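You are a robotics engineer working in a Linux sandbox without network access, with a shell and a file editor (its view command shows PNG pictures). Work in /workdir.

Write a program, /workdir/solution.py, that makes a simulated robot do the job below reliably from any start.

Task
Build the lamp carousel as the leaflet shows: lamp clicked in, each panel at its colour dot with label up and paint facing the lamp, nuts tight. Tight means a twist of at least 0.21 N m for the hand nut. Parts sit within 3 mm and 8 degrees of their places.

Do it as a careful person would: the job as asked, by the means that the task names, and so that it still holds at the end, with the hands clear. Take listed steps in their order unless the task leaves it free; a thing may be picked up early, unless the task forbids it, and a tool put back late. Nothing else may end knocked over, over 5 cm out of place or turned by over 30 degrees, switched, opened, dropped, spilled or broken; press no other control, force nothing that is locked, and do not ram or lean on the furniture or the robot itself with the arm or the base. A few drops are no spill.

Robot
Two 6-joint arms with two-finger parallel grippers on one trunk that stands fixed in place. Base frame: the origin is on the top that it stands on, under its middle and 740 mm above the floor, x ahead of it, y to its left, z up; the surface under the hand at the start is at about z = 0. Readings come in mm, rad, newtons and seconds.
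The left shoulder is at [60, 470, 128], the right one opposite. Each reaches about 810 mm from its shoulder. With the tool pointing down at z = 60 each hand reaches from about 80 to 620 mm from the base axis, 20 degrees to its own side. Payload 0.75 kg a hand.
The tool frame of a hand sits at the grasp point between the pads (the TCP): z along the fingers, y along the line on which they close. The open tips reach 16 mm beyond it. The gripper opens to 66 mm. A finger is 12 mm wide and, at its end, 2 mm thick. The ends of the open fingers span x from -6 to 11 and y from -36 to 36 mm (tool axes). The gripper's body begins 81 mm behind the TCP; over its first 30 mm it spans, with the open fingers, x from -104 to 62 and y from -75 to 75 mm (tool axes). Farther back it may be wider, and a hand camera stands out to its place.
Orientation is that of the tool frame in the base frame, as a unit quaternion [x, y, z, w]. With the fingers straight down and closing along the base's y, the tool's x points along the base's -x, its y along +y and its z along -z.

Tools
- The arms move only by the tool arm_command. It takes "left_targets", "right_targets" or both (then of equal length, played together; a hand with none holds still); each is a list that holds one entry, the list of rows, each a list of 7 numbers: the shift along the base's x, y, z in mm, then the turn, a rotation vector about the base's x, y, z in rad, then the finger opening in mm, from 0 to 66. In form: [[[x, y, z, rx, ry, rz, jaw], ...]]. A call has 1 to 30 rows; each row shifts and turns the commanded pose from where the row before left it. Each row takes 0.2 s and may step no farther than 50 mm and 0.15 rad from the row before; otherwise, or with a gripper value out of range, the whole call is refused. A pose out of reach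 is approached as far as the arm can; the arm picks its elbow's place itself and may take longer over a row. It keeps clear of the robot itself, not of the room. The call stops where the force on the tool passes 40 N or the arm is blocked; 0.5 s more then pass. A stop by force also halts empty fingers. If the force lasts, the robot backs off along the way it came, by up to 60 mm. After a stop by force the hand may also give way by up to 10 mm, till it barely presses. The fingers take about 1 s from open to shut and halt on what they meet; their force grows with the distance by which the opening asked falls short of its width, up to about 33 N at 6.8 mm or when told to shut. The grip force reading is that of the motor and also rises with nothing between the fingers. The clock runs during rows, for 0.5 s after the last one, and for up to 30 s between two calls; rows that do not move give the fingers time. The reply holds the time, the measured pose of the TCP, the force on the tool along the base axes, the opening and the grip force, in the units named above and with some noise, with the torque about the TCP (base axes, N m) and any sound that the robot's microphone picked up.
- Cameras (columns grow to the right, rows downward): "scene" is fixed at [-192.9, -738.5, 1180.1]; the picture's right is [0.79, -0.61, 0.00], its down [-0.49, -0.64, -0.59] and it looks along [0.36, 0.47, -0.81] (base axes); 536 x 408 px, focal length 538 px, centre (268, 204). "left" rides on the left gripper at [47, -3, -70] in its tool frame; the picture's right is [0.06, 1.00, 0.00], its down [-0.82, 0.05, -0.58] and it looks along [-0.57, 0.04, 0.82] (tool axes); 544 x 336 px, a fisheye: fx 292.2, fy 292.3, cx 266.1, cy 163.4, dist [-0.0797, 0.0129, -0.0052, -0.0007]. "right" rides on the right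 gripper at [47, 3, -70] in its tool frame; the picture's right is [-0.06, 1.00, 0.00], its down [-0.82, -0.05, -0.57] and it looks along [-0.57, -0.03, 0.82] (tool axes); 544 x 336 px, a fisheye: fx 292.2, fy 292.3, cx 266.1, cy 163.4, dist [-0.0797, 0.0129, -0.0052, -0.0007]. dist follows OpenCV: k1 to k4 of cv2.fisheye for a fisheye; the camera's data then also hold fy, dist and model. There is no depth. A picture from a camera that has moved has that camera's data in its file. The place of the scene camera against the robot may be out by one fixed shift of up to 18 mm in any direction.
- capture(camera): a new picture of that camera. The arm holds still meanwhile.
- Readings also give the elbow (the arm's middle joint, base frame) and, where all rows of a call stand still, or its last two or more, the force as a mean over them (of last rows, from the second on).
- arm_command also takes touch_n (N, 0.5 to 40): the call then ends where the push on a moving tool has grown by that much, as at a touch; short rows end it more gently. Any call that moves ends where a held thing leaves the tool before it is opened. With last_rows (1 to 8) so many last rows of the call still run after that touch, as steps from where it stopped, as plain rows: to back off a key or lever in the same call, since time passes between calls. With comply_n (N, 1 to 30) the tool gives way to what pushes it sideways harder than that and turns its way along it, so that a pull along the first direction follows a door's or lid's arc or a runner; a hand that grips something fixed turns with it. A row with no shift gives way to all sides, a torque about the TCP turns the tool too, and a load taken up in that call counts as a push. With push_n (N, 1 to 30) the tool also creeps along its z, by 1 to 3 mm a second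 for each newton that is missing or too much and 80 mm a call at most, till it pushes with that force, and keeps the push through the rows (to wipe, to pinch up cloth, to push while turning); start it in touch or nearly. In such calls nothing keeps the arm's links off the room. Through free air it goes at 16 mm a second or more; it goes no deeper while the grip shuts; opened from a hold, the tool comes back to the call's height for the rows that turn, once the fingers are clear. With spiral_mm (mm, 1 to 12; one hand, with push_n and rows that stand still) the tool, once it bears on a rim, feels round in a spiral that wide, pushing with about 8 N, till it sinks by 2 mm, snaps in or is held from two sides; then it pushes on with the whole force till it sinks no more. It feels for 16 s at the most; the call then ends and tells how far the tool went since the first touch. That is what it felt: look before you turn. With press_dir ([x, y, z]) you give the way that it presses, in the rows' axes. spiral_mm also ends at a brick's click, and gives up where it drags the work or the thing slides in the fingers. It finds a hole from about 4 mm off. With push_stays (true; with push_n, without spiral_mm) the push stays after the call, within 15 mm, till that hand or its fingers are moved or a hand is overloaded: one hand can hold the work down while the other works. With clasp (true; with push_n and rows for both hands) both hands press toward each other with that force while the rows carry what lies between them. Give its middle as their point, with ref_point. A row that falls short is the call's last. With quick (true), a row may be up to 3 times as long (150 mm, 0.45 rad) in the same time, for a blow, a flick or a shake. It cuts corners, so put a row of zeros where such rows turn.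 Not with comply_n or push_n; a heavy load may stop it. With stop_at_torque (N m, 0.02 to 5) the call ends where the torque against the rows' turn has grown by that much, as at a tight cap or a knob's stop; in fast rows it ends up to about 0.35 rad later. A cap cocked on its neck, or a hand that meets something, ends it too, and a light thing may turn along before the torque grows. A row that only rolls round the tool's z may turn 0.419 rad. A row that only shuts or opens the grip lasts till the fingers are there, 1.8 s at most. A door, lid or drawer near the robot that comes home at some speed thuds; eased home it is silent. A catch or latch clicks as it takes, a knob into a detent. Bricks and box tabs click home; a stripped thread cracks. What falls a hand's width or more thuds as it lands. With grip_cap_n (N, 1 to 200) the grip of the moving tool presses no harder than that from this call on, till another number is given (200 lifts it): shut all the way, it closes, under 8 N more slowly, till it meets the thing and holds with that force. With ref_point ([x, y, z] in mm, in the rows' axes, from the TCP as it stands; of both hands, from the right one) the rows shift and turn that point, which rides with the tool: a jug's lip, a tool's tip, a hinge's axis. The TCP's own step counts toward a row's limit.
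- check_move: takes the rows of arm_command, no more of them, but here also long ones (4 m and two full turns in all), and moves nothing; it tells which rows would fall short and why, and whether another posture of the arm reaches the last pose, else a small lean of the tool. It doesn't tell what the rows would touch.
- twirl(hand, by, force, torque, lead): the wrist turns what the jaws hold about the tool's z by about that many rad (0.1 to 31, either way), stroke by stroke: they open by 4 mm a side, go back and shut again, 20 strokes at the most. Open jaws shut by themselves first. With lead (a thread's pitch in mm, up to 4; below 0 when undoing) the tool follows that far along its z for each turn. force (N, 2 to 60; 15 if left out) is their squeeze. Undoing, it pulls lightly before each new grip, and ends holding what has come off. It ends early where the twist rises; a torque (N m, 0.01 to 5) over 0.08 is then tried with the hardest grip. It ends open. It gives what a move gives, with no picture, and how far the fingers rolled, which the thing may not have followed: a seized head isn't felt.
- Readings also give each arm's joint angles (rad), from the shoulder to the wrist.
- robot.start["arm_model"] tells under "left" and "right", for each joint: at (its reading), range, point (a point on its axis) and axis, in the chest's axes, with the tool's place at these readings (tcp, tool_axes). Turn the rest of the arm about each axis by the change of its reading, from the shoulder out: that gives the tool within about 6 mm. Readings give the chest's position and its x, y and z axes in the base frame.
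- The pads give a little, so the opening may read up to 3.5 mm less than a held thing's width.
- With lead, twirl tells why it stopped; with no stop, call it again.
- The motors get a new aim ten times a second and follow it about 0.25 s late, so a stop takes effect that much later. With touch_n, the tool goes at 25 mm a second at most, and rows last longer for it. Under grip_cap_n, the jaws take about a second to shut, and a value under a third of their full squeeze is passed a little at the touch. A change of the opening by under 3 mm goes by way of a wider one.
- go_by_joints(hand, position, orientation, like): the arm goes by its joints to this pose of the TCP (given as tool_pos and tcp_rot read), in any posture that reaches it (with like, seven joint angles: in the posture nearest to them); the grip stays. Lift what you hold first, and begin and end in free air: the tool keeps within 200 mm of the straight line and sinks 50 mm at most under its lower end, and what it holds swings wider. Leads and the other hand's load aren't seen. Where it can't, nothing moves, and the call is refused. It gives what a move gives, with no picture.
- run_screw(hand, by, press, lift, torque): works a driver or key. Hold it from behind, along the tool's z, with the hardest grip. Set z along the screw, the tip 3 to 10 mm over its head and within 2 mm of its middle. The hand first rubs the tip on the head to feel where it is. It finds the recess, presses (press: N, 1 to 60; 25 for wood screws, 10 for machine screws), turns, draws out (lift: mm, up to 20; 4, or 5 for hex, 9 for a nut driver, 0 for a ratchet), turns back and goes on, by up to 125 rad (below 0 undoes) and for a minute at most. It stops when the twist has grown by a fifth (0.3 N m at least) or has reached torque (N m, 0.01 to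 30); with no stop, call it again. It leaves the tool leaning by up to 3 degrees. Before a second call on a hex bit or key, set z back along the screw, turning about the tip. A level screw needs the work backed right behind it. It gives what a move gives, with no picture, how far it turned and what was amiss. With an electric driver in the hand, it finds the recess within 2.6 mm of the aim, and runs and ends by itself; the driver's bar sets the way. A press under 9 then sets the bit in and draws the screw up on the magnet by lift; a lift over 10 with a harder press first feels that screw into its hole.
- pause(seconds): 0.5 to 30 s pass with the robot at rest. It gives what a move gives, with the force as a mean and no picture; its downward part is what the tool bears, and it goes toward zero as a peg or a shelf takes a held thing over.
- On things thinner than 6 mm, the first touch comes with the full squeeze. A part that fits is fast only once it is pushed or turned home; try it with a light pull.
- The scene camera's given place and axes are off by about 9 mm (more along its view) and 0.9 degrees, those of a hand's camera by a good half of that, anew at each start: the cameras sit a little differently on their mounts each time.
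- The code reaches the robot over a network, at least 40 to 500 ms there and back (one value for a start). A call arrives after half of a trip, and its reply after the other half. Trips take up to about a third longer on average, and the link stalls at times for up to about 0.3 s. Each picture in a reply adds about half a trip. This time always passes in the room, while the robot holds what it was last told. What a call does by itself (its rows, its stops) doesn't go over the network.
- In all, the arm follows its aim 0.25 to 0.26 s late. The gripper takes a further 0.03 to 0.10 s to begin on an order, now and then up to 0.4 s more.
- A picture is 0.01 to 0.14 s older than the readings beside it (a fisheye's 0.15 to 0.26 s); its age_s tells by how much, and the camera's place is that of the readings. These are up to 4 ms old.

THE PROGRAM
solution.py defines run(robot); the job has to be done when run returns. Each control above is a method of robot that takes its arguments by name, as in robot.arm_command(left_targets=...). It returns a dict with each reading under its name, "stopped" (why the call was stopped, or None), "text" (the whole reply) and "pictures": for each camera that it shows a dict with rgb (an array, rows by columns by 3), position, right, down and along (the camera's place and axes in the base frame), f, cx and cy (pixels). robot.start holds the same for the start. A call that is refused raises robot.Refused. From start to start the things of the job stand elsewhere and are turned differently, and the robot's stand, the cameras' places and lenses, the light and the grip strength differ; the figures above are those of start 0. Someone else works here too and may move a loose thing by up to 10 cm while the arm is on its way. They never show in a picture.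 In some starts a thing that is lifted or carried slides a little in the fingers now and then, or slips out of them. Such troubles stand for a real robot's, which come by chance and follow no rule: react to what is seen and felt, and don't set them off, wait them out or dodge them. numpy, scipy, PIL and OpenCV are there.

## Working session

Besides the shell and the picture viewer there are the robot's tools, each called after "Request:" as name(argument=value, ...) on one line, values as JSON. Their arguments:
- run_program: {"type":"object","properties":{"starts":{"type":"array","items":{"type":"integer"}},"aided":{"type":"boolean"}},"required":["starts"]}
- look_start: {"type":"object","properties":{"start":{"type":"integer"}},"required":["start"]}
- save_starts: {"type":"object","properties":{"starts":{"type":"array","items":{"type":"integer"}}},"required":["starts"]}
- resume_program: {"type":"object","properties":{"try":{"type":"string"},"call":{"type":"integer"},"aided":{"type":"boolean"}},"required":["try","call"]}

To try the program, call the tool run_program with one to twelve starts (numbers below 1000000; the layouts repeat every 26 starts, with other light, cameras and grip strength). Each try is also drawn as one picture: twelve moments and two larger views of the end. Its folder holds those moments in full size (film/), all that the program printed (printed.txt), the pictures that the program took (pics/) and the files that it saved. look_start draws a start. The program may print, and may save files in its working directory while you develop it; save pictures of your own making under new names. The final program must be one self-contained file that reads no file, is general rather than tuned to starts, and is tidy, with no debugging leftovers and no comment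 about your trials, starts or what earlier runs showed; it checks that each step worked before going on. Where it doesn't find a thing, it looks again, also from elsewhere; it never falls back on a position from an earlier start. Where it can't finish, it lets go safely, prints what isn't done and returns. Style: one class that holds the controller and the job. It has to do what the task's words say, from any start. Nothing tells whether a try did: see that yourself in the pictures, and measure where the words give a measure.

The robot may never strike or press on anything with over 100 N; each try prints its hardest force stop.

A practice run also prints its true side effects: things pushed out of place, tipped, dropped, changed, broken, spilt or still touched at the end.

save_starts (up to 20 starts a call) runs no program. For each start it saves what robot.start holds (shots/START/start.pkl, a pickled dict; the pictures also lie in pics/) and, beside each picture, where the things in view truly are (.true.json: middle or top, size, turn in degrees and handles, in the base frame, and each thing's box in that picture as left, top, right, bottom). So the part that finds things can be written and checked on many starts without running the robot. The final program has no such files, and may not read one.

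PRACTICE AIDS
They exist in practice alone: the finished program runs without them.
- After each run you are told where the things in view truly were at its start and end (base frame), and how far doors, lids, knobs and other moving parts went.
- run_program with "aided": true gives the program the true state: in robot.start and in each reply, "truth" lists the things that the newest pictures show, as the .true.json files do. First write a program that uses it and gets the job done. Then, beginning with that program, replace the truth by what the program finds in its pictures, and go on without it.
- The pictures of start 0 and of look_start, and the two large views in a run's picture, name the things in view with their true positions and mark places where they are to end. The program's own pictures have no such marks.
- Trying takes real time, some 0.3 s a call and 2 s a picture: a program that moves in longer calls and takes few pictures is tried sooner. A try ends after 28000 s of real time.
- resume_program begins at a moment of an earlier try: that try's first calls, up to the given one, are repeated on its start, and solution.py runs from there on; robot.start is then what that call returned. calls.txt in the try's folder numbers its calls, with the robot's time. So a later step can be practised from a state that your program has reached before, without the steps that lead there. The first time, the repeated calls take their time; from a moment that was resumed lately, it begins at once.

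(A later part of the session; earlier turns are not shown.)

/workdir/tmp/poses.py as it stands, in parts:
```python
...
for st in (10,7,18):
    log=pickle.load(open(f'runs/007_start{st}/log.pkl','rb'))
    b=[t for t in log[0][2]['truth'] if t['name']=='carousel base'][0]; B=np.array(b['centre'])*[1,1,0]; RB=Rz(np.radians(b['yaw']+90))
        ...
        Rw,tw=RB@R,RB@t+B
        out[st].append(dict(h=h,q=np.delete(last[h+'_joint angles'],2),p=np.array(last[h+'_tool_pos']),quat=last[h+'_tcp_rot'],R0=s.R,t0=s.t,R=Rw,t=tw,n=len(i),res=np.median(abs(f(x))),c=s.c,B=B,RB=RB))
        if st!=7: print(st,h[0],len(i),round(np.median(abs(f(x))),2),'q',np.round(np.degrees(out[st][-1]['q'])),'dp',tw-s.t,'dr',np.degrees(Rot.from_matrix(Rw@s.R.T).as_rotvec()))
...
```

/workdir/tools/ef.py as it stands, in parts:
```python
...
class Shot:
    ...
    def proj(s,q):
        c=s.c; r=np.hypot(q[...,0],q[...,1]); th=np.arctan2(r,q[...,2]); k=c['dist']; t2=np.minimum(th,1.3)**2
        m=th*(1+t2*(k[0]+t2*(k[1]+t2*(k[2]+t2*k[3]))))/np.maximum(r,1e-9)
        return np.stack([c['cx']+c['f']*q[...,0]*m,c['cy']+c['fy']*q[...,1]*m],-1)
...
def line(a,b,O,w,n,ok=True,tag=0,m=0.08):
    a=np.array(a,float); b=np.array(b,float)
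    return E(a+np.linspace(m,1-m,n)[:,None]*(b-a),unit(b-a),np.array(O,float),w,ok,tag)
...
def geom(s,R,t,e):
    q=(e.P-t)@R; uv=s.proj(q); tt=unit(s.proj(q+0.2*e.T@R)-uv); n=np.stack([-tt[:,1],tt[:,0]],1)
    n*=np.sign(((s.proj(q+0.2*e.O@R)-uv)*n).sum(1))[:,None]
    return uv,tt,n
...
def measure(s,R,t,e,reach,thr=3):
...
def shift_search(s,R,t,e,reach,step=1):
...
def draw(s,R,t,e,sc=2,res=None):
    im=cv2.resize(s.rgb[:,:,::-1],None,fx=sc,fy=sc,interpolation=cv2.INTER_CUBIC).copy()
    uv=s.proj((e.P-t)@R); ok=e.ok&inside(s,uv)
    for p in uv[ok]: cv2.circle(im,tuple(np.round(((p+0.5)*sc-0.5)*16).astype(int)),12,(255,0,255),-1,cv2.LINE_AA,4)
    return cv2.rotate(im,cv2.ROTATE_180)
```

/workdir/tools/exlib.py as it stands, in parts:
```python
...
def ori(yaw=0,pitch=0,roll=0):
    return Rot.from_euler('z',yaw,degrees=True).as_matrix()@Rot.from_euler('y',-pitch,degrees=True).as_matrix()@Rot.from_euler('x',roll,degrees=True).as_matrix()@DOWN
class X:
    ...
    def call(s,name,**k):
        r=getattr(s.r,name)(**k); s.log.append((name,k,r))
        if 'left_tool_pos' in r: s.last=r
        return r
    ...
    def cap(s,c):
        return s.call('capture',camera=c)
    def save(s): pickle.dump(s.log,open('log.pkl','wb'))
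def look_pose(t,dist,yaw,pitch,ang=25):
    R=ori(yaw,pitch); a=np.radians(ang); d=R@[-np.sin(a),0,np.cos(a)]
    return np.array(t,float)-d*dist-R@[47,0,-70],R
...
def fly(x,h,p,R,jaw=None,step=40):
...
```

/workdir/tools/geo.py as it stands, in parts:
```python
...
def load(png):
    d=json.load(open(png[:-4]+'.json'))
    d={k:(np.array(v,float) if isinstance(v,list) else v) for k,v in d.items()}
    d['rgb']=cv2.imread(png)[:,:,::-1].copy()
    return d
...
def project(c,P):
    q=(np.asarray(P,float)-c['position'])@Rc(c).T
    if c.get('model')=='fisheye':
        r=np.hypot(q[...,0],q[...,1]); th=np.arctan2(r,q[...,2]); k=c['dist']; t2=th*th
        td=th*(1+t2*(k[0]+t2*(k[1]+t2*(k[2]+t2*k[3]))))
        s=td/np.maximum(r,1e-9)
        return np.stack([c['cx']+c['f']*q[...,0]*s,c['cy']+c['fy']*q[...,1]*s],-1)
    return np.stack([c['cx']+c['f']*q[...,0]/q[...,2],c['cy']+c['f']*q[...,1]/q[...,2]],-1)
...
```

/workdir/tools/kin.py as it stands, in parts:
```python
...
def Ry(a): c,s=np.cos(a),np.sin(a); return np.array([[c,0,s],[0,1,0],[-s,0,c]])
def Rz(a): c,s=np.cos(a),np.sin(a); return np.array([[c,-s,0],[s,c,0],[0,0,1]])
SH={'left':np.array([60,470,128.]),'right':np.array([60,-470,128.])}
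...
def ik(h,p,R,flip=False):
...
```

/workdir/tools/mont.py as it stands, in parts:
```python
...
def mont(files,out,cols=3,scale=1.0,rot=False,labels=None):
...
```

```bash
cd /workdir; cat > tmp/model.py <<'E'
import sys,os; os.environ['OMP_NUM_THREADS']='1'; sys.path.insert(0,'tools')
from kin import *; from ef import rot
from scipy.optimize import least_squares
import pickle
np.set_printoptions(precision=2,suppress=True,linewidth=200)
D=pickle.load(open('tmp/poses.pkl','rb'))
def axes(h,q):
    m=-1 if h=='left' else 1
    R1=Rz(m*q[0]); R2=R1@Ry(q[1]); e=SH[h]+R2@[59.55,0,300]; R3=R2@Ry(q[2]); w=e+R3[:,2]*L2; R4=R3@Rz(m*q[3]); R=R4@Ry(q[4])
    return np.array([m*R1[:,2],R1[:,1],R1[:,1],m*R3[:,2],R4[:,1],m*R[:,2]]),np.array([SH[h],SH[h],e,w,w,w]),R[:,2]
def feats(d):
    h=d['h']; A,P,z=axes(h,d['q']); e,w=P[2],P[3]; Rt=Rot.from_quat(d['quat']).as_matrix()
    pts=np.array([(SH[h]+e)/2,(e+w)/2,w+z*90+Rt@[-10,0,0]]); ms=np.array([0.8,0.9,0.9]); first=[0,0,1,2,2,2]
    tau=np.array([sum(np.cross(pts[k]-P[j],[0,0,-9.81*ms[k]])@A[j] for k in range(first[j],3)) for j in range(6)])/1000
    J=np.array([np.r_[np.cross(A[j],d['t0']-P[j]),A[j]*200] for j in range(6)]).T/1000
    M=np.zeros((6,6)); M[:3,:3]=Rt; M[3:,3:]=Rt
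    W=np.eye(6); W[:3,3:]=np.array([np.cross(a,d['t0']-SH[h]) for a in np.eye(3)]).T/200
    return J,tau,M,W
for st in D:
  for h in('left','right'):
    S=[d for d in D[st] if d['h']==h]; F=[feats(d) for d in S]
    y=np.concatenate([np.r_[d['t']-d['t0'],200*Rot.from_matrix(d['R']@d['R0'].T).as_rotvec()] for d in S])
    for name,f in [('off+mount+shift',lambda J,t,M,W:(np.c_[J,M,W[:,:3]],[30]*6+[5]*3+[2]*3+[10]*3)),
                   ('+world',lambda J,t,M,W:(np.c_[J,M,W],[30]*6+[5]*3+[2]*3+[10]*3+[5]*3)),
                   ('+sag',lambda J,t,M,W:(np.c_[J,M,W[:,:3],(J*t)[:,1:5]],[30]*6+[5]*3+[2]*3+[10]*3+[10,10,30,30])),
                   ('+sag+bl',lambda J,t,M,W:(np.c_[J,M,W[:,:3],(J*t)[:,1:5],(J*np.tanh(t/0.03))[:,3:5]],[30]*6+[5]*3+[2]*3+[10]*3+[10,10,30,30,10,10]))]:
        X=np.concatenate([f(*a)[0] for a in F]); sg=np.array(f(*F[0])[1],float)
        x=np.linalg.solve(X.T@X/0.25+np.diag(1/sg**2),X.T@y/0.25); r=(y-X@x).reshape(-1,6)
        tip=np.array([a[:3]+np.cross(a[3:]/200,d['B']-d['t']) for a,d in zip(r,S)])
        print(st,h[0],name.ljust(16),'pos',r[:,:3].std(0),'deg',np.degrees(r[:,3:].std(0)/200),'at base',tip.std(0),np.round(x,1) if name in('+sag+bl','off+mount+shift') else '')
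E
python3 tmp/model.py
```

```text
10 l off+mount+shift  pos [0.5  0.86 0.5 ] deg [0.15 0.19 0.14] at base [1.   0.58 0.6 ] [ -9.6  10.7  -2.7  32.8  10.9 -35.3   4.7  -2.2  -4.   -1.   -2.4   1.    2.3   4.5  -0.6]
10 l +world           pos [0.5  0.88 0.44] deg [0.15 0.19 0.13] at base [0.96 0.65 0.49] 
10 l +sag             pos [0.5  0.84 0.46] deg [0.14 0.19 0.14] at base [0.97 0.59 0.47] 
10 l +sag+bl          pos [0.52 0.86 0.47] deg [0.14 0.16 0.14] at base [0.86 0.59 0.43] [ -9.1  18.2  22.4  33.4   8.9 -34.6   4.7  -2.2  -4.3  -1.   -2.4   1.    2.3   5.1  -0.3  -0.8  -6.4   9.8  13.3  -3.   -1.1]
10 r off+mount+shift  pos [0.51 0.58 0.61] deg [0.13 0.17 0.1 ] at base [0.72 0.56 0.42] [ 11.5   7.3  -6.1 -38.9  29.  -26.3  -1.3  -2.6  -0.8  -0.6  -1.1  -0.3   4.    2.5  -6.1]
10 r +world           pos [0.52 0.58 0.49] deg [0.13 0.17 0.09] at base [0.69 0.54 0.33] 
10 r +sag             pos [0.53 0.57 0.58] deg [0.12 0.17 0.09] at base [0.67 0.55 0.39] 
10 r +sag+bl          pos [0.53 0.56 0.58] deg [0.12 0.17 0.09] at base [0.67 0.55 0.38] [ 11.4   2.   16.9 -38.8  29.9 -26.3  -1.2  -2.6  -1.3  -0.6  -1.2  -0.4   4.4   3.3  -7.4   0.2  -5.1   2.6   0.   -0.3  -0.2]
7 l off+mount+shift  pos [2.03 1.83 1.09] deg [0.37 0.39 0.54] at base [1.89 1.71 1.4 ] [-15.    2.   13.   38.6 -58.5  15.    6.1  -6.7  -6.4   0.6  -0.3   0.3 -10.1   4.5   1.2]
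7 l +world           pos [2.05 1.85 1.1 ] deg [0.36 0.39 0.53] at base [1.9  1.73 1.4 ] 
7 l +sag             pos [1.98 1.71 0.9 ] deg [0.33 0.35 0.55] at base [2.06 1.58 1.13] 
7 l +sag+bl          pos [1.86 1.75 0.92] deg [0.3  0.34 0.55] at base [1.67 1.6  1.07] [ -6.7  48.8  71.5  37.7 -68.6  22.8   5.9  -7.1  -6.6   0.6  -0.4   0.1  -7.8   9.8   5.7  -4.1 -16.5  48.6  16.2  -8.3   0.4]
7 r off+mount+shift  pos [0.73 0.72 0.9 ] deg [0.18 0.2  0.21] at base [0.67 1.17 0.86] [  3.7   4.2   1.6 -11.8  10.   33.2   3.3  -2.8  -0.6  -0.2  -2.4   1.    3.   -1.7  -0.7]
7 r +world           pos [0.73 0.72 0.87] deg [0.19 0.19 0.21] at base [0.67 1.17 0.82] 
7 r +sag             pos [0.73 0.72 0.89] deg [0.18 0.19 0.21] at base [0.67 1.12 0.87] 
7 r +sag+bl          pos [0.72 0.71 0.88] deg [0.18 0.2  0.21] at base [0.65 1.13 0.87] [  3.7   4.9  -4.4 -11.9   9.   33.2   3.2  -2.9   0.   -0.2  -2.5   1.    2.9  -1.9   0.1   0.    1.4   8.4  -2.6  -0.7   1.5]
18 l off+mount+shift  pos [0.81 0.83 0.86] deg [0.17 0.23 0.17] at base [1.09 1.04 0.87] [  0.1  12.3 -13.5  16.2 -19.1  17.8   2.4  -1.2   7.2  -1.1  -0.7  -0.1  -3.    5.8   0.5]
18 l +world           pos [0.77 0.75 0.63] deg [0.16 0.23 0.16] at base [1.05 0.78 0.66] 
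18 l +sag             pos [0.81 0.83 0.86] deg [0.16 0.23 0.17] at base [1.14 1.   0.86] 
18 l +sag+bl          pos [0.82 0.84 0.86] deg [0.15 0.21 0.17] at base [1.07 1.02 0.91] [  0.2  12.9   0.8  16.7 -20.4  18.1   2.4  -1.2   7.4  -1.1  -0.8  -0.   -2.9   5.7   0.8  -0.2  -3.2  17.7  -0.2  -2.6   0.9]
18 r off+mount+shift  pos [0.52 0.57 0.68] deg [0.11 0.15 0.11] at base [0.9  0.56 0.61] [ 11.6  12.8  -4.9 -63.8  18.9  -7.7   2.2   3.4  -6.3   0.9  -1.3  -0.3  -1.9   4.9  -3.8]
18 r +world           pos [0.47 0.53 0.54] deg [0.11 0.12 0.1 ] at base [0.72 0.55 0.43] 
18 r +sag             pos [0.51 0.55 0.61] deg [0.11 0.11 0.1 ] at base [0.75 0.63 0.55] 
18 r +sag+bl          pos [0.5  0.55 0.6 ] deg [0.11 0.12 0.1 ] at base [0.71 0.6  0.54] [ 12.3   6.2  18.1 -63.2  19.8  -6.7   2.1   3.4  -6.    0.9  -1.3  -0.3  -1.1   5.7  -4.4   0.3  -5.    3.7   7.1   1.6  -0.5]
```

```bash
cd /workdir; cat > tmp/model2.py <<'E'
import sys,os; os.environ['OMP_NUM_THREADS']='1'; sys.path.insert(0,'tools')
from kin import *; from ef import rot
from scipy.optimize import minimize
import pickle
np.set_printoptions(precision=2,suppress=True,linewidth=200)
D=pickle.load(open('tmp/poses.pkl','rb'))
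def feats(d,prev):
    h=d['h']; q=d['q']; m=-1 if h=='left' else 1
    R1=Rz(m*q[0]); R2=R1@Ry(q[1]); e=SH[h]+R2@[59.55,0,300]; R3=R2@Ry(q[2]); w=e+R3[:,2]*L2; R4=R3@Rz(m*q[3]); R5=R4@Ry(q[4]); Rt=R5@Rz(m*q[5]); z=Rt[:,2]
    A=np.array([m*R1[:,2],R1[:,1],R1[:,1],m*R3[:,2],R4[:,1],m*z]); P=np.array([SH[h],SH[h],e,w,w,w])
    pts=np.array([(SH[h]+e)/2,(e+w)/2,w+z*90+Rt@[-10,0,0]]); ms=np.array([0.8,0.9,0.9]); first=[0,0,1,2,2,2]
    tau=np.array([sum(np.cross(pts[k]-P[j],[0,0,-9.81*ms[k]])@A[j] for k in range(first[j],3)) for j in range(6)])/1000
    ref=d['t0']
    tw=lambda a,p:np.r_[np.cross(a,ref-p),a*200]/1000
    tr=lambda R:np.r_[R,np.zeros((3,3))]
    ro=lambda R,p:np.array([tw(a,p) for a in R.T]).T
    J=np.array([tw(A[j],P[j]) for j in range(6)]).T
    dq=np.tanh((q-prev)/0.01); tcp=w+z*L3
    F=dict(off123=J[:,:3],off456=J[:,3:],mt=tr(Rt),mr=ro(Rt,ref),shift=tr(np.eye(3)),wrot=ro(np.eye(3),SH[h]),
      l1=tr(R1),l2=tr(R2),l3=tr(R3),l4=tr(R4),l5=tr(R5),r1=ro(R1,SH[h]),r2=ro(R2,e),r3=ro(R3,w),r4=ro(R4,w),r5=ro(R5,w),
      sag23=(J*tau)[:,1:3],sag45=(J*tau)[:,3:5],bl45=(J*np.tanh(tau/0.03))[:,3:5],dir123=(J*dq)[:,:3],dir456=(J*dq)[:,3:],
      gain=J*(q-[1.1,.35,1.15,0,1.5,0]),sin=np.c_[J*np.sin(q),J*np.cos(q)],sin2=np.c_[J*np.sin(2*q),J*np.cos(2*q)])
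    nz=np.concatenate([ro(Rt,d['B']+[0,0,15])[:,:2],ro(Rt,d['B'])[:,2:],tr(np.eye(3)),J],1)
    return F,nz
sets=[]
for st in D:
  for h in('left','right'):
    S=[d for d in D[st] if d['h']==h]; prev=[ik(h,[300,380 if h=='left' else -380,250],np.diag([-1.,1,-1]))[0]]+[d['q'] for d in S]
    F=[feats(d,p) for d,p in zip(S,prev)]
    if st==7: print([(d['n'],round(d['res'],2)) for d in S])
    k=[i for i,d in enumerate(S) if d['res']<0.33]
    y=np.concatenate([np.r_[S[i]['t']-S[i]['t0'],200*Rot.from_matrix(S[i]['R']@S[i]['R0'].T).as_rotvec()] for i in k])
    K={n:(lambda X:X@X.T)(np.concatenate([F[i][0][n] for i in k])) for n in F[0][0]}
    from scipy.linalg import block_diag
    for n,sl in(('n_rot',slice(0,3)),('n_tr',slice(3,6)),('n_q123',slice(6,9)),('n_q456',slice(9,12))): K[n]=block_diag(*[F[i][1][:,sl]@F[i][1][:,sl].T for i in k])
    sets.append((y,K))
names=list(sets[0][1])
def nll(l):
    s=np.exp(2*l); tot=0; g=np.zeros(len(l))
    for y,K in sets:
        C=sum(a*K[n] for a,n in zip(s,names))+1e-4*np.eye(len(y)); Ci=np.linalg.inv(C); a=Ci@y
        tot+=0.5*y@a+0.5*np.linalg.slogdet(C)[1]; W=Ci-np.outer(a,a); g+=[s[j]*(W*K[n]).sum() for j,n in enumerate(names)]
    return tot,g
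r=minimize(nll,np.zeros(len(names))+0.5,jac=True,method='L-BFGS-B'); print(r.fun,{n:round(float(np.exp(v)),2) for n,v in zip(names,r.x)})
E
time python3 tmp/model2.py
```

```text
[(317, np.float64(0.24)), (377, np.float64(0.24)), (342, np.float64(0.26)), (363, np.float64(0.28)), (344, np.float64(0.3)), (307, np.float64(0.23)), (330, np.float64(0.26)), (397, np.float64(0.28)), (381, np.float64(0.23)), (366, np.float64(0.25)), (397, np.float64(0.26)), (418, np.float64(0.26)), (428, np.float64(0.25)), (360, np.float64(0.24)), (328, np.float64(0.25)), (399, np.float64(0.21))]
[(337, np.float64(0.24)), (288, np.float64(0.17)), (369, np.float64(0.3)), (308, np.float64(0.24)), (436, np.float64(0.23)), (421, np.float64(0.21)), (372, np.float64(0.27)), (385, np.float64(0.28)), (408, np.float64(0.31)), (366, np.float64(0.28)), (355, np.float64(0.3)), (396, np.float64(0.29)), (373, np.float64(0.21)), (398, np.float64(0.2)), (438, np.float64(0.24)), (422, np.float64(0.26))]
341.9050045657331 {'off123': 5.24, 'off456': 31.33, 'mt': 4.5, 'mr': 6.04, 'shift': 3.21, 'wrot': 3.73, 'l1': 0.0, 'l2': 2.06, 'l3': 0.99, 'l4': 0.0, 'l5': 0.0, 'r1': 2.71, 'r2': 0.0, 'r3': 0.0, 'r4': 0.0, 'r5': 0.0, 'sag23': 0.0, 'sag45': 0.0, 'bl45': 1.03, 'dir123': 1.52, 'dir456': 3.22, 'gain': 0.94, 'sin': 0.0, 'sin2': 0.0, 'n_rot': 2.63, 'n_tr': 0.53, 'n_q123': 0.76, 'n_q456': 1.36}
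real	0m2.412s
user	0m2.127s
sys	0m0.225s
```

```bash
cd /workdir
cat > tmp/a.py <<'E'
import sys; sys.path.insert(0,'tools')
import pickle,cv2,numpy as np; from mont import mont
log=pickle.load(open('runs/007_start10/log.pkl','rb')); ims=[]
for n,k,r in log:
    if n!='capture': last=r; continue
    h=k['camera']
    if abs(last[h+'_tool_pos'][1])>360 and h=='right':
        im=r['pictures'][h]['rgb'][:,:,::-1]; ims.append((255*(im/255.)**0.55).astype(np.uint8))
mont(ims,'tmp/m.png',2,1.6)
E
python3 tmp/a.py
```

```text
(no output)
```

View /workdir/tmp/m.png

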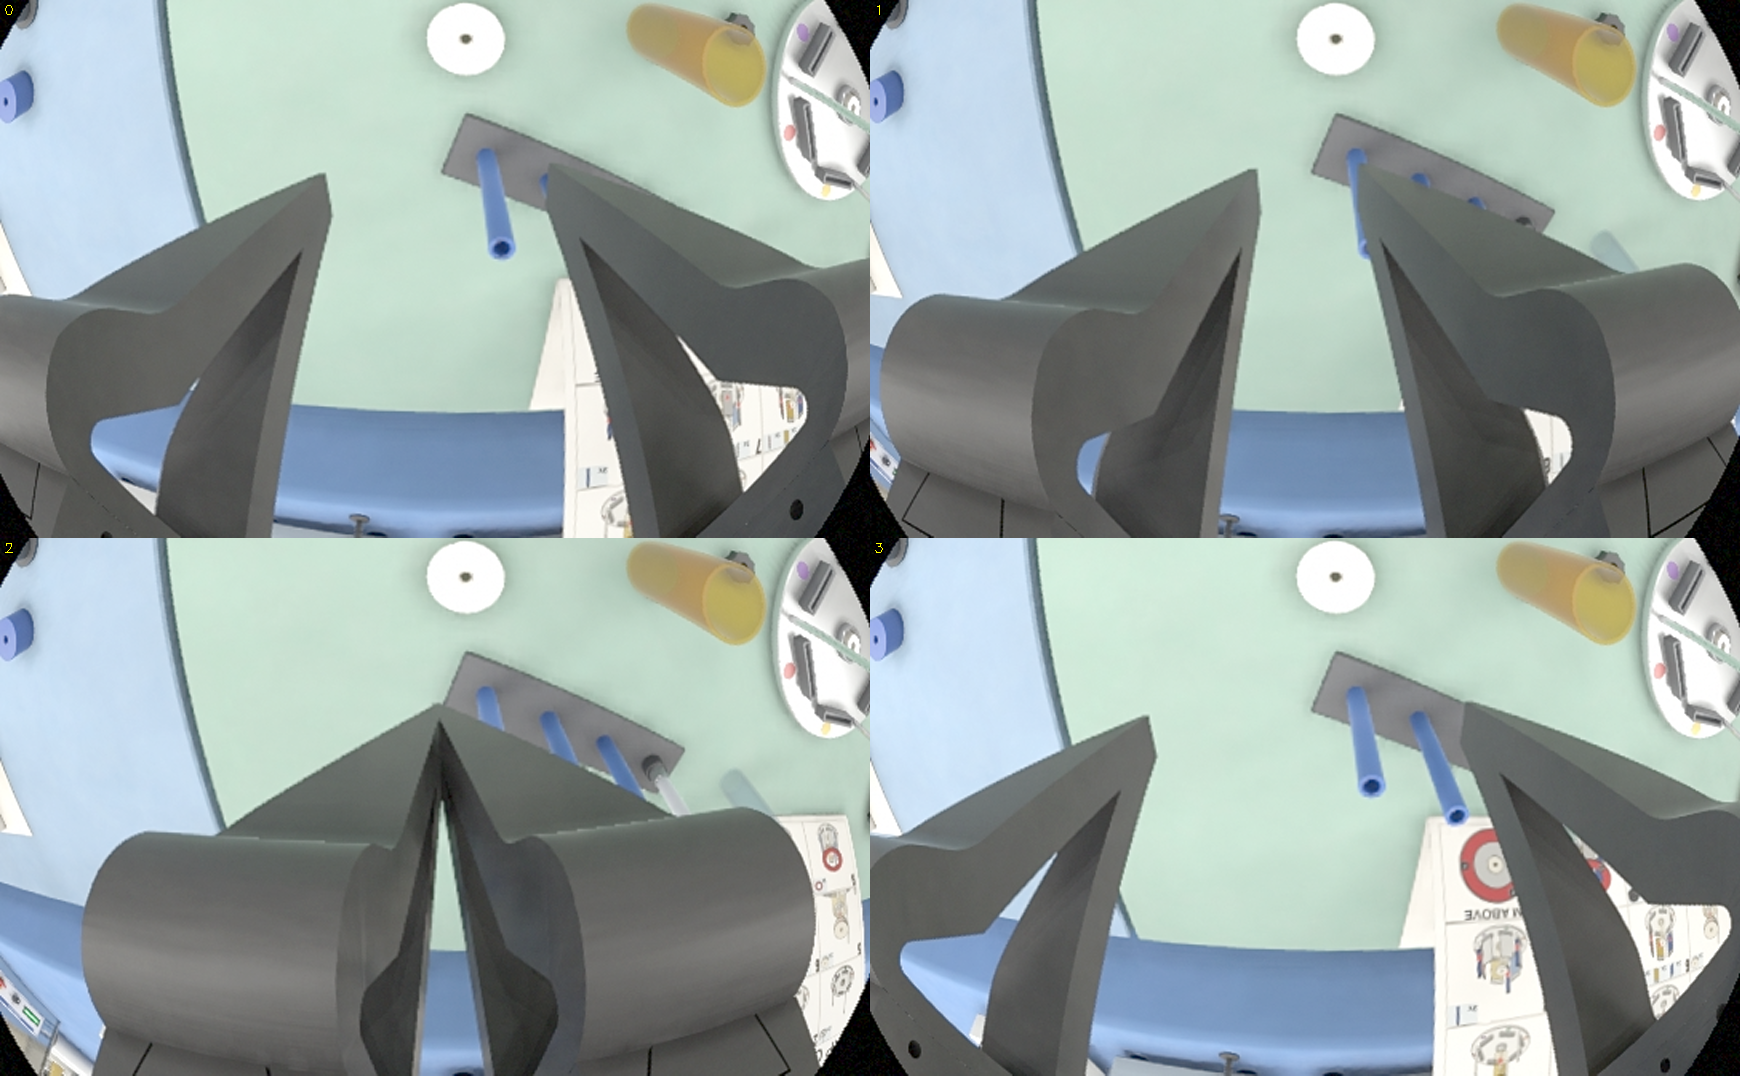

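```bash
cd /workdir; cat > tmp/fing.py <<'E'
import sys,os; os.environ['OMP_NUM_THREADS']='1'; sys.path.insert(0,'tools')
from geo import ray; from mont import mont; from ef import *
import pickle
np.set_printoptions(precision=2,suppress=True,linewidth=200)
L=np.array([1,0,0,0.])
groups=[]
def item(c,last,h):
    s=Shot(c); s.free[:]=True; Rt=Rot.from_quat(last[h+'_tcp_rot']).as_matrix()
    return s,Rt.T@s.R,Rt.T@(s.t-last[h+'_tool_pos']),last[h+'_width']
for st in (10,7,18):
    log=pickle.load(open(f'runs/007_start{st}/log.pkl','rb')); G={'left':[],'right':[]}
    for n,k,r in log:
        if n!='capture': last=r; continue
        h=k['camera']
        if abs(last[h+'_tool_pos'][1])>360 and last[h+'_width']>10: G[h].append(item(r['pictures'][h],last,h))
    groups+=[G['left'],G['right']]
for st in range(26):
    r=pickle.load(open(f'shots/{st}/start.pkl','rb'))
    for h in('left','right'):
        groups.append([item(r['pictures'][h],r,h)])
        if st<6: c=r['pictures'][h]; print(st,h,groups[-1][0][2],groups[-1][0][1][:,2],c['f'],c['fy'],c['cx'],c['cy'],c['dist'],c['rgb'].shape)
# A(x,y,z) B(x,y,z) C(x,y at z=-35) D(x,y at z=-25) B2(y)
g=np.array([-6,0,16, 5,0,16, -20,1.5, 25,18, 1.0])
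def edges(g,w):
    es=[]
    for s in(-1,1):
        f=lambda x,y,z:np.array([x,s*(w/2+y),z])
        A,B,C,D=f(*g[:3]),f(*g[3:6]),f(g[6],g[7],-35),f(g[8],g[9],-25); B2=f(g[3],g[10],g[5])
        es+=[line(A,C,[-1,0,0],L,24,m=0.05),line(A,B,[0,0,1],L,8,m=0.2),line(B2,D,[1,s*0.3,0.3],L,20,m=0.06)]
    return cat(es)
X=[np.zeros(6) for _ in groups]
def pose(G,x): return rot(x[:3]/200)@G[0][1],G[0][2]+x[3:]
sg=np.array([1.2]*3+[4.5]*3)
for k,G in enumerate(groups):
    s,_,_,w=G[-1]; R,t=pose(G,X[k]); d,sc,m=shift_search(s,R,t,edges(g,w),34); X[k][3:]-=R@np.r_[d*95/292,0]
for reach in(20,16,12,8,6,4,3,2,2,2):
    N=len(g)+6*len(groups); H=np.zeros((N,N)); b=np.zeros(N); rr=[]
    H[2,2]+=1e4; b[2]+=1e4*(g[2]-16); H[:len(g),:len(g)]+=np.eye(len(g))*0.05
    for k,G in enumerate(groups):
        sl=np.r_[0:len(g),len(g)+6*k:len(g)+6*k+6]; H[sl[-6:],sl[-6:]]+=1/sg**2; b[sl[-6:]]+=X[k]/sg**2
        for s,_,_,w in G:
            i,n,dd,wt=measure(s,*pose(G,X[k]),edges(g,w),reach)
            def f(v):
                R,t=pose(G,v[-6:]); return ((s.proj((edges(v,w).P[i]-t)@R)*n).sum(1)-dd)*wt
            v=np.r_[g,X[k]]; r=f(v); J=np.array([(f(v+0.01*e)-r)/0.01 for e in np.eye(len(v))]).T; ww=1/(1+(r/(reach/4))**2)/0.5**2
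            H[np.ix_(sl,sl)]+=J.T@(J*ww[:,None]); b[sl]+=J.T@(r*ww); rr.append(np.median(abs(r)))
    x=-np.linalg.solve(H,b); g=g+x[:len(g)]; X=[a+y for a,y in zip(X,x[len(g):].reshape(-1,6))]
    print(g,np.median(rr),np.max(rr))
X=np.array(X); print(X[:6]); print(X.mean(0),X.std(0)); print(X[[6+20,6+21,6+14,6+15,6+36,6+37]])
mont([draw(G[j][0],*pose(G,X[k]),edges(g,G[j][3]),1.3) for k,j in((0,0),(1,1),(3,2),(9,0)) for G in [groups[k]]],'tmp/m.png',2)
E
time python3 tmp/fing.py
```

```text
0 left [ 47.39  -2.83 -69.26] [-0.57  0.03  0.82] 292.2 292.3 266.1 163.4 [-0.08  0.01 -0.01 -0.  ] (336, 544, 3)
0 right [ 47.27   2.98 -69.98] [-0.57 -0.04  0.82] 292.2 292.3 266.1 163.4 [-0.08  0.01 -0.01 -0.  ] (336, 544, 3)
1 left [ 47.06  -2.89 -68.9 ] [-0.57  0.03  0.82] 292.2 292.3 266.1 163.4 [-0.08  0.01 -0.01 -0.  ] (336, 544, 3)
1 right [ 47.18   2.59 -70.18] [-0.57 -0.03  0.82] 292.2 292.3 266.1 163.4 [-0.08  0.01 -0.01 -0.  ] (336, 544, 3)
2 left [ 47.4   -2.95 -69.01] [-0.57  0.03  0.82] 292.2 292.3 266.1 163.4 [-0.08  0.01 -0.01 -0.  ] (336, 544, 3)
2 right [ 47.16   2.46 -70.08] [-0.58 -0.03  0.82] 292.2 292.3 266.1 163.4 [-0.08  0.01 -0.01 -0.  ] (336, 544, 3)
3 left [ 46.87  -2.85 -68.78] [-0.57  0.04  0.82] 292.2 292.3 266.1 163.4 [-0.08  0.01 -0.01 -0.  ] (336, 544, 3)
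3 right [ 47.46   2.57 -69.97] [-0.57 -0.03  0.82] 292.2 292.3 266.1 163.4 [-0.08  0.01 -0.01 -0.  ] (336, 544, 3)
4 left [ 47.21  -2.6  -69.  ] [-0.57  0.03  0.82] 292.2 292.3 266.1 163.4 [-0.08  0.01 -0.01 -0.  ] (336, 544, 3)
4 right [ 47.27   2.99 -69.88] [-0.57 -0.03  0.82] 292.2 292.3 266.1 163.4 [-0.08  0.01 -0.01 -0.  ] (336, 544, 3)
5 left [ 47.63  -2.84 -68.86] [-0.57  0.03  0.82] 292.2 292.3 266.1 163.4 [-0.08  0.01 -0.01 -0.  ] (336, 544, 3)
5 right [ 47.6    3.16 -69.98] [-0.57 -0.04  0.82] 292.2 292.3 266.1 163.4 [-0.08  0.01 -0.01 -0.  ] (336, 544, 3)
[ -3.25  -0.27  16.     4.83   0.54  19.89 -22.77   4.74  25.14 -12.67   1.71] 3.0555325379753757 9.56024703814795
[ -3.22  -0.25  16.     6.15   0.37  18.86 -23.43   5.55  24.68 -11.46   2.05] 2.0580855021642463 8.32061988171182
[ -3.05  -0.25  16.     6.25   0.41  17.95 -22.46   5.25  24.06 -10.3    1.85] 0.6919459809398125 7.587881862380115
[ -3.13  -0.14  16.     6.32   0.47  17.63 -21.62   4.93  23.72  -9.43   1.76] 0.5096845002111596 4.985655720610012
[ -3.22  -0.07  16.     6.52   0.32  17.05 -21.16   4.74  23.26  -8.     1.43] 0.42987130822602637 2.449659953606073
[ -3.27  -0.04  16.     6.61   0.25  16.79 -21.01   4.69  23.03  -7.34   1.28] 0.3519637525311996 2.989784035047137
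[ -3.27  -0.04  16.     6.67   0.21  16.68 -20.9    4.65  22.94  -7.09   1.2 ] 0.32815924494988513 1.4644711190224768
[ -3.23  -0.07  16.     6.74   0.15  16.57 -21.02   4.7   22.89  -6.9    1.13] 0.28064882275141656 0.5699234091520244
[ -3.2   -0.08  16.     6.78   0.12  16.55 -21.1    4.75  22.83  -6.67   1.11] 0.2435315974748491 0.5886024477866852
[ -3.18  -0.1   16.     6.78   0.12  16.59 -21.16   4.77  22.78  -6.52   1.11] 0.22490389256033438 0.5766769977552713
[[  0.22   1.34   1.66   0.74  -0.99  -6.07]
 [ -0.91   0.72  -2.76   2.06   1.02 -14.25]
 [ -0.88   2.54  -4.65   2.38  -9.06  -9.51]
 [  0.17   0.3    0.58  -0.32  -3.59  -2.19]
 [ -1.13   1.09  -1.15  -0.11  -1.19   5.92]
 [  1.07   0.75   2.46  -1.04   4.28  -5.88]]
[-0.4  -0.07 -0.04  0.    0.28 -3.74] [1.01 2.01 1.68 2.63 3.69 5.6 ]
[[-0.91 -0.23 -0.37  1.35 -2.52 -4.88]
 [ 1.21 -1.56  0.02 -2.63 -1.79  0.12]
 [ 0.16  0.21 -0.56  3.98 -7.33 -8.32]
 [-0.02  1.1   0.84 -0.24 -3.78 -2.78]
 [-1.22  0.83 -1.04  0.11 -1.18  5.66]
 [ 0.67 -0.53  2.19 -0.39  4.36 -5.5 ]]
real	0m25.065s
user	0m21.594s
sys	0m2.370s
```

View /workdir/tmp/m.png

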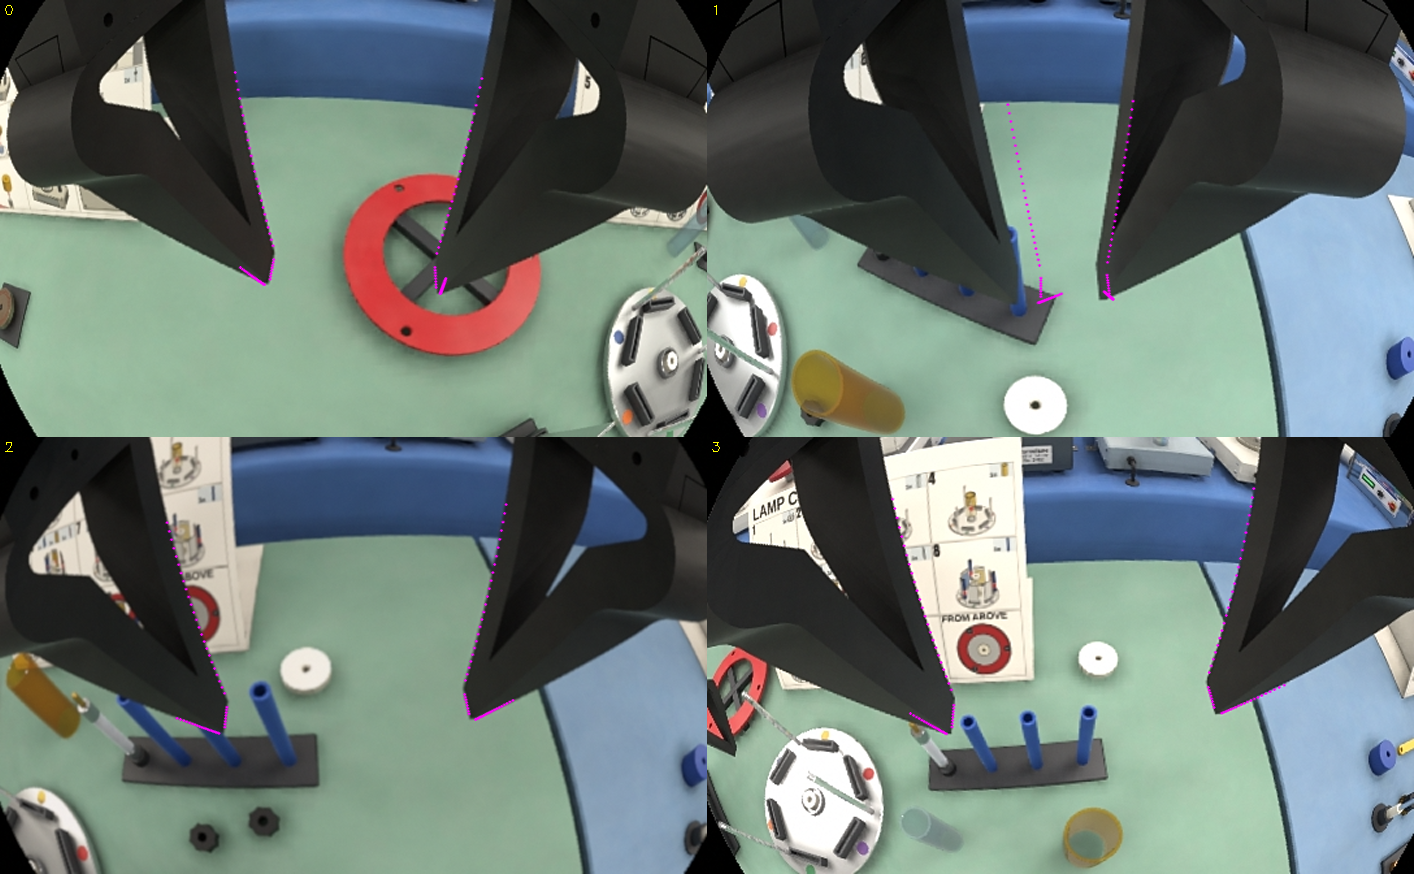

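```bash
cd /workdir; cat > tmp/a.py <<'E'
import sys; sys.path.insert(0,'tools')
import pickle,cv2,numpy as np; from geo import ray; from ef import *
np.set_printoptions(precision=1,suppress=True,linewidth=200)
log=pickle.load(open('runs/007_start10/log.pkl','rb')); C=[]
for n,k,r in log:
    if n!='capture': last=r; continue
    h=k['camera']
    if abs(last[h+'_tool_pos'][1])>360 and h=='right':
        Rt=Rot.from_quat(last[h+'_tcp_rot']).as_matrix(); c=r['pictures'][h]; C.append((c,Rt,Rt.T@(c['position']-last[h+'_tool_pos']),last[h+'_width']))
def tri(obs,s):
    A=np.zeros((3,3));b=np.zeros(3)
    for k,uv in obs:
        c,Rt,t,w=C[k]; uv=(np.array(uv)-[870*(k%2),538*(k//2)]+0.5)/1.6-0.5; d=Rt.T@ray(c,uv); M=np.eye(3)-np.outer(d,d); A+=M; b+=M@(t-[0,s*w/2,0])
    return np.linalg.solve(A,b)
print('BL',tri([(0,(325,174)),(1,(1257,169)),(3,(1148,716))],-1),'BR',tri([(0,(551,164)),(1,(1361,166)),(3,(1466,702))],1))
print('AL',tri([(0,(332,215)),(1,(1261,211)),(3,(1156,755))],-1),'AR',tri([(0,(546,206)),(1,(1358,208)),(3,(1460,742))],1))
print('DL',tri([(0,(68,298)),(1,(1002,300)),(2,(218,836))],-1),'DR',tri([(0,(815,268)),(1,(1622,275)),(2,(672,817))],1))
print('holeL',tri([(0,(301,251)),(1,(1241,248)),(3,(1120,791))],-1),'holeR',tri([(0,(580,238)),(1,(1381,240)),(3,(1500,773))],1))
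E
python3 tmp/a.py
```

```text
BL [10.7  2.6 15.5] BR [ 9.2  4.1 17.9]
AL [ 1.2  2.5 15.4] AR [-0.3  3.4 17. ]
DL [ 24.  -17.9 -40.1] DR [ 23.   24.5 -39.9]
holeL [ 3.9  0.4 -2.4] holeR [ 3.5  5.3 -2. ]
```

```bash
cd /workdir; python3 - <<'E'
s=open('tmp/fing.py').read()
s=s.replace("g=np.array([-6,0,16, 5,0,16, -20,1.5, 25,18, 1.0])","g=np.array([-3.5,0,16, 6,0,16, -21,4, 20,21, 1.0])").replace("f(g[8],g[9],-25)","f(g[8],g[9],-40)").replace("        if st<6:","        if 0:")
s=s.replace("d,sc,m=shift_search(s,R,t,edges(g,w),34); X[k][3:]-=R@np.r_[d*95/292,0]","""e=edges(g,w); uv,tt,n=geom(s,R,t,e)
    b=np.log(cv2.GaussianBlur(s.ch[...,0],(0,0),2.5)+10); a=np.arange(-12,12.1,1.5); T=np.stack(np.meshgrid(a,a,a),-1).reshape(-1,3); p=s.proj((e.P[None]-t-T[:,None])@R)
    v=lambda p:cv2.remap(b,p[...,0].astype('f'),p[...,1].astype('f'),cv2.INTER_LINEAR,borderMode=cv2.BORDER_REPLICATE)
    X[k][3:]=T[(v(p+3*n)-v(p-3*n)).sum(1).argmax()]""").replace("(20,16,12,8,6,4,3,2,2,2)","(8,8,6,6,4,3,2,2,2,2)")
open('tmp/fing.py','w').write(s)
E
python3 tmp/fing.py
```

```text
[ -1.98  -0.11  16.     7.65  -0.08  16.01 -20.65   5.08  19.26  25.56   2.1 ] 1.4062889398002767 2.4971531218883456
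[ -1.95  -0.11  16.     7.72   0.01  16.17 -20.71   5.15  19.01  26.26   1.92] 0.1234697951907151 0.3917015331040584
[ -1.97  -0.1   16.     7.75   0.01  16.15 -20.68   5.13  18.96  26.33   1.86] 0.09899692684362549 0.3670797449007219
[ -1.96  -0.1   16.     7.75   0.    16.13 -20.69   5.14  18.95  26.33   1.87] 0.09057829984354215 0.3690202302885268
[ -1.98  -0.09  16.     7.77  -0.01  16.07 -20.65   5.11  18.92  26.33   1.87] 0.0870159835061628 0.35027243009147924
[ -1.99  -0.08  16.     7.78  -0.03  16.03 -20.64   5.11  18.91  26.31   1.88] 0.08596196750302454 0.3387326414663433
[ -2.    -0.08  16.     7.78  -0.03  16.01 -20.63   5.1   18.9   26.31   1.9 ] 0.08342132773261568 0.3537289677125841
[ -2.    -0.08  16.     7.78  -0.03  16.   -20.62   5.1   18.9   26.31   1.92] 0.08105178125081025 0.36455102792984917
[ -2.    -0.08  16.     7.79  -0.04  15.99 -20.62   5.1   18.9   26.31   1.91] 0.08038289925367081 0.36048107455115996
[ -2.    -0.08  16.     7.79  -0.04  16.   -20.62   5.1   18.9   26.31   1.91] 0.08104889801828108 0.36451315392742956
[[-1.01 -0.79  0.14  2.7  -1.93 -4.86]
 [ 0.04  0.38 -1.56 -3.31 -3.    0.92]
 [ 0.75  0.45 -0.01  4.92 -6.88 -8.58]
 [-0.08 -1.46  0.43  1.67 -3.73 -1.63]
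 [-1.37  0.14 -1.51  1.56 -1.38  6.51]
 [ 0.33 -0.42  0.64  0.63  3.43 -5.7 ]]
[-0.38 -0.02 -0.16 -0.   -0.28 -1.31] [0.92 0.81 1.06 3.19 2.98 5.53]
[[-0.88 -0.97 -0.04  2.81 -2.39 -4.72]
 [ 0.22  0.12 -1.63 -2.77 -3.23  0.89]
 [ 0.1   0.29 -0.14  5.17 -7.25 -8.56]
 [-0.29 -1.16  0.81  1.83 -3.91 -2.04]
 [-1.28  0.38 -1.31  1.56 -1.3   6.02]
 [ 0.36 -0.37  0.73  0.73  3.76 -6.  ]]
```

View /workdir/tmp/m.png

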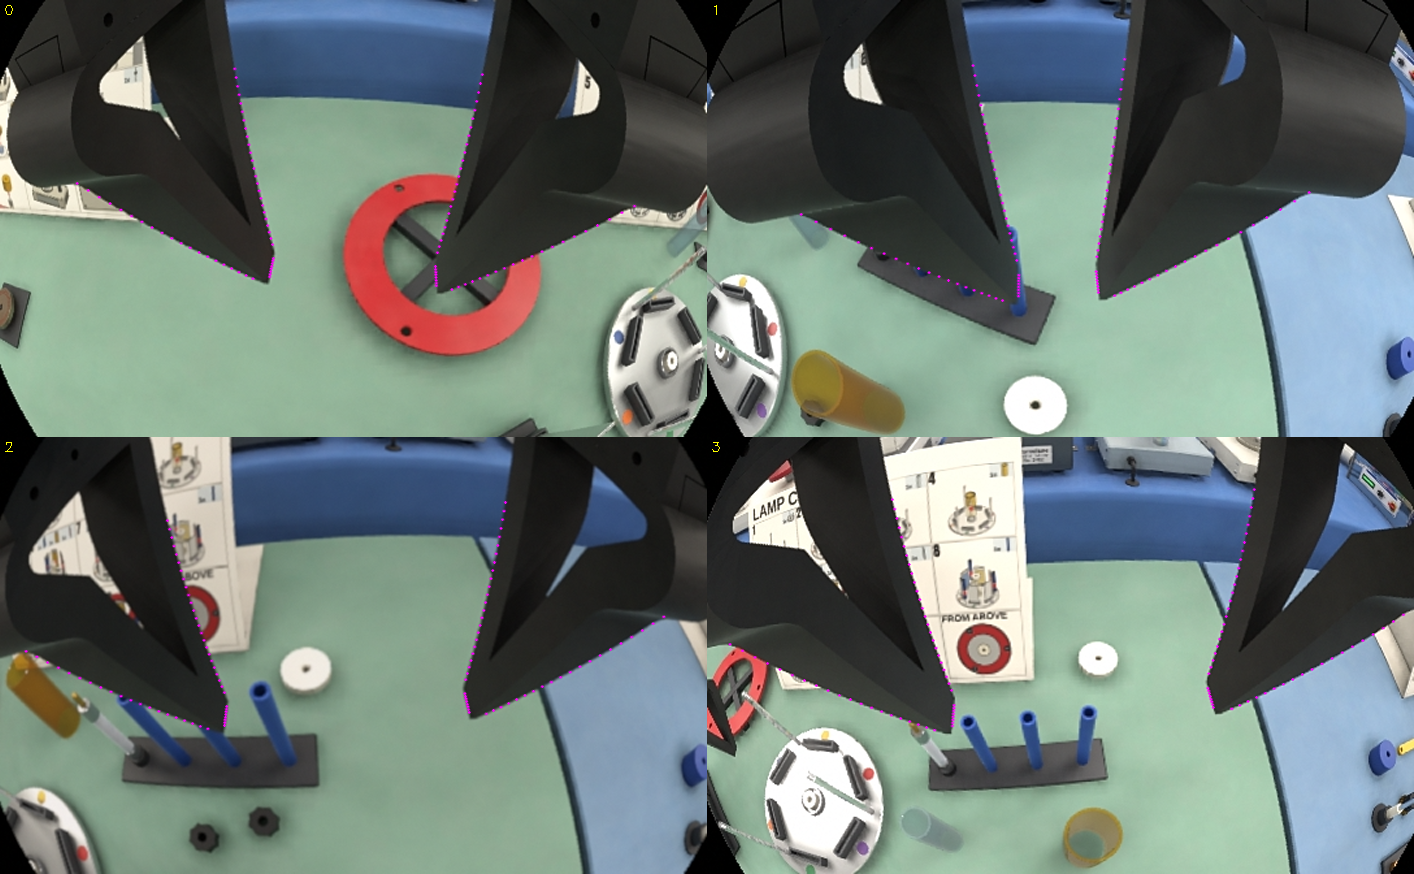

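```bash
cd /workdir
cat > tmp/job.py <<'E'
def run(robot):
    x=X(robot)
    fly(x,'left',[300,150,250],ori(-45,0)); 
    def view(t,dist,yaw,pitch,ang=25):
        p,R=look_pose(t,dist,yaw,pitch,ang); print(p,ik('right',p,R)); fly(x,'right',p,R); x.cap('right')
    fly(x,'right',[330,-250,280],ori(60,30))
    fly(x,'left',[300,150,250],ori(0,0)); view([300,150,330],330,90,65)
    fly(x,'left',[300,150,250],ori(-90,0)); x.cap('right')
    fly(x,'left',[300,150,250],ori(90,0)); x.cap('right')
    x.jaw['left']=10; fly(x,'left',[300,150,250],ori(0,0)); x.cap('right')
    fly(x,'left',[350,400,250],ori(0,0))
    view([0,0,120],330,110,50)
    view([0,0,120],330,150,45)
    view([0,0,30],330,110,0)
    x.save()
E
cat tools/kin.py tools/exlib.py tmp/job.py > solution.py
```

```text
(no output)
```

Request:
run_program(starts=[10])

```text
start 10: the program ran to its end; ended at 34 s after 18 calls; force stops 0; side effects: none; picture: runs/008_start10/film.png
truly, at the start (base frame, mm): carousel base middle [285.0, 0.0, 77.0], turned -90.0 degrees; red exposure panel middle [210.0, 282.0, 68.0], turned -68.0 degrees; yellow exposure panel middle [116.0, 311.0, 68.0], turned -68.0 degrees; blue exposure panel middle [162.0, 196.0, 68.0], turned -68.0 degrees; orange exposure panel middle [233.0, 225.0, 68.0], turned -68.0 degrees; green exposure panel middle [143.0, 255.0, 68.0], turned -68.0 degrees; purple exposure panel middle [186.0, 339.0, 68.0], turned -68.0 degrees; narrow filter tube middle [458.0, -107.0, 57.0], turned -32.0 degrees; wide filter tube middle [278.0, -231.0, 57.0], turned 157.0 degrees; filter lid middle [297.0, -370.0, 9.0], turned -53.0 degrees; spacer tube middle [423.0, -257.0, 67.0], turned -111.0 degrees; spacer tube middle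 [404.0, -306.0, 67.0], turned -111.0 degrees; spacer tube middle [386.0, -354.0, 67.0], turned -111.0 degrees; top ring middle [435.0, 285.0, 17.0], turned -89.0 degrees; xenon lamp middle [441.0, -208.0, 69.0], turned -111.0 degrees; hand nut middle [257.0, -155.0, 8.0], turned -57.0 degrees
truly, at the end (base frame, mm): carousel base middle [285.0, 0.0, 77.0], turned -90.0 degrees; red exposure panel middle [210.0, 282.0, 68.0], turned -68.0 degrees; yellow exposure panel middle [116.0, 311.0, 68.0], turned -68.0 degrees; blue exposure panel middle [162.0, 196.0, 68.0], turned -68.0 degrees; orange exposure panel middle [233.0, 225.0, 68.0], turned -68.0 degrees; green exposure panel middle [143.0, 255.0, 68.0], turned -68.0 degrees; purple exposure panel middle [186.0, 339.0, 68.0], turned -68.0 degrees; narrow filter tube middle [458.0, -107.0, 57.0], turned -32.0 degrees; wide filter tube middle [278.0, -231.0, 57.0], turned 157.0 degrees; filter lid middle [297.0, -370.0, 9.0], turned -53.0 degrees; spacer tube middle [423.0, -257.0, 67.0], turned -111.0 degrees; spacer tube middle [404.0, -306.0, 67.0], turned -111.0 degrees; spacer tube middle [386.0, -354.0, 67.0], turned -111.0 degrees; top ring middle [435.0, 285.0, 17.0], turned -89.0 degrees; xenon lamp middle [441.0, -208.0, 69.0], turned -111.0 degrees; hand nut middle [257.0, -155.0, 8.0], turned -57.0 degrees
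[300.         -96.69539661 343.01318767] (array([ 0.67554058, -0.17105604,  1.76301526,  1.04487064,  0.95752226,
       -1.26648426]), np.float64(176.6313638644475), np.float64(1.2414777401551704))
[  80.34784885 -220.75390041  196.41924103] (array([ 0.967586  , -0.7688371 ,  2.54179804,  0.85706973,  0.97133816,
       -1.31199121]), np.float64(371.0479155670522), np.float64(0.5652019606121965))
[ 196.90565987 -113.68353573  216.60319133] (array([ 0.83402014,  0.11026649,  1.66805813,  0.76301073,  1.57149286,
       -1.86720124]), np.float64(156.8233927964332), np.float64(0.6275071367423442))
[ 31.62455955 -86.88776327 259.08156972] (array([ 1.64472694,  0.09078903,  1.35496107,  0.        ,  1.69584256,
       -0.27513523]), np.float64(98.9049175855427), np.float64(0.503157444615308))
```

```bash
cd /workdir; cat > tmp/a.py <<'E'
import sys; sys.path.insert(0,'tools')
import pickle,cv2,numpy as np,glob; from mont import mont; from geo import *; from ef import *
log=pickle.load(open(sorted(glob.glob('runs/*_start10/log.pkl'))[-1],'rb')); ims=[]; n_=0
for n,k,r in log:
    if n!='capture': last=r; continue
    c=r['pictures']['right']; n_+=1
    if n_<=4:
        p=np.array(last['left_tool_pos']); u,v=np.meshgrid(np.arange(-160,160,0.7),np.arange(260,-40,-0.7)); P=p+np.stack([u,0*u,v],-1)
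    else:
        u,v=np.meshgrid(np.arange(-160,160,0.7),np.arange(280,-20,-0.7)); P=np.stack([u,0*u,v],-1)
    uv=project(c,P).astype('f'); im=cv2.remap(c['rgb'][:,:,::-1].copy(),uv[...,0],uv[...,1],cv2.INTER_CUBIC); im=(255*(im/255.)**0.55).astype(np.uint8)
    for a in range(-150,160,50):
        j=int((a+160)/.7); im[::3,j]=(0,0,255); cv2.putText(im,str(a),(j,420),0,0.4,(0,0,255))
    for a in range(0,260,50):
        j=int((v[0,0]-a)/.7); im[j,::3]=(0,0,255); cv2.putText(im,str(a),(0,j),0,0.4,(0,0,255))
    ims.append(im)
mont(ims[:6],'tmp/m.png',3,1)
E
python3 tmp/a.py
```

```text
(no output)
```

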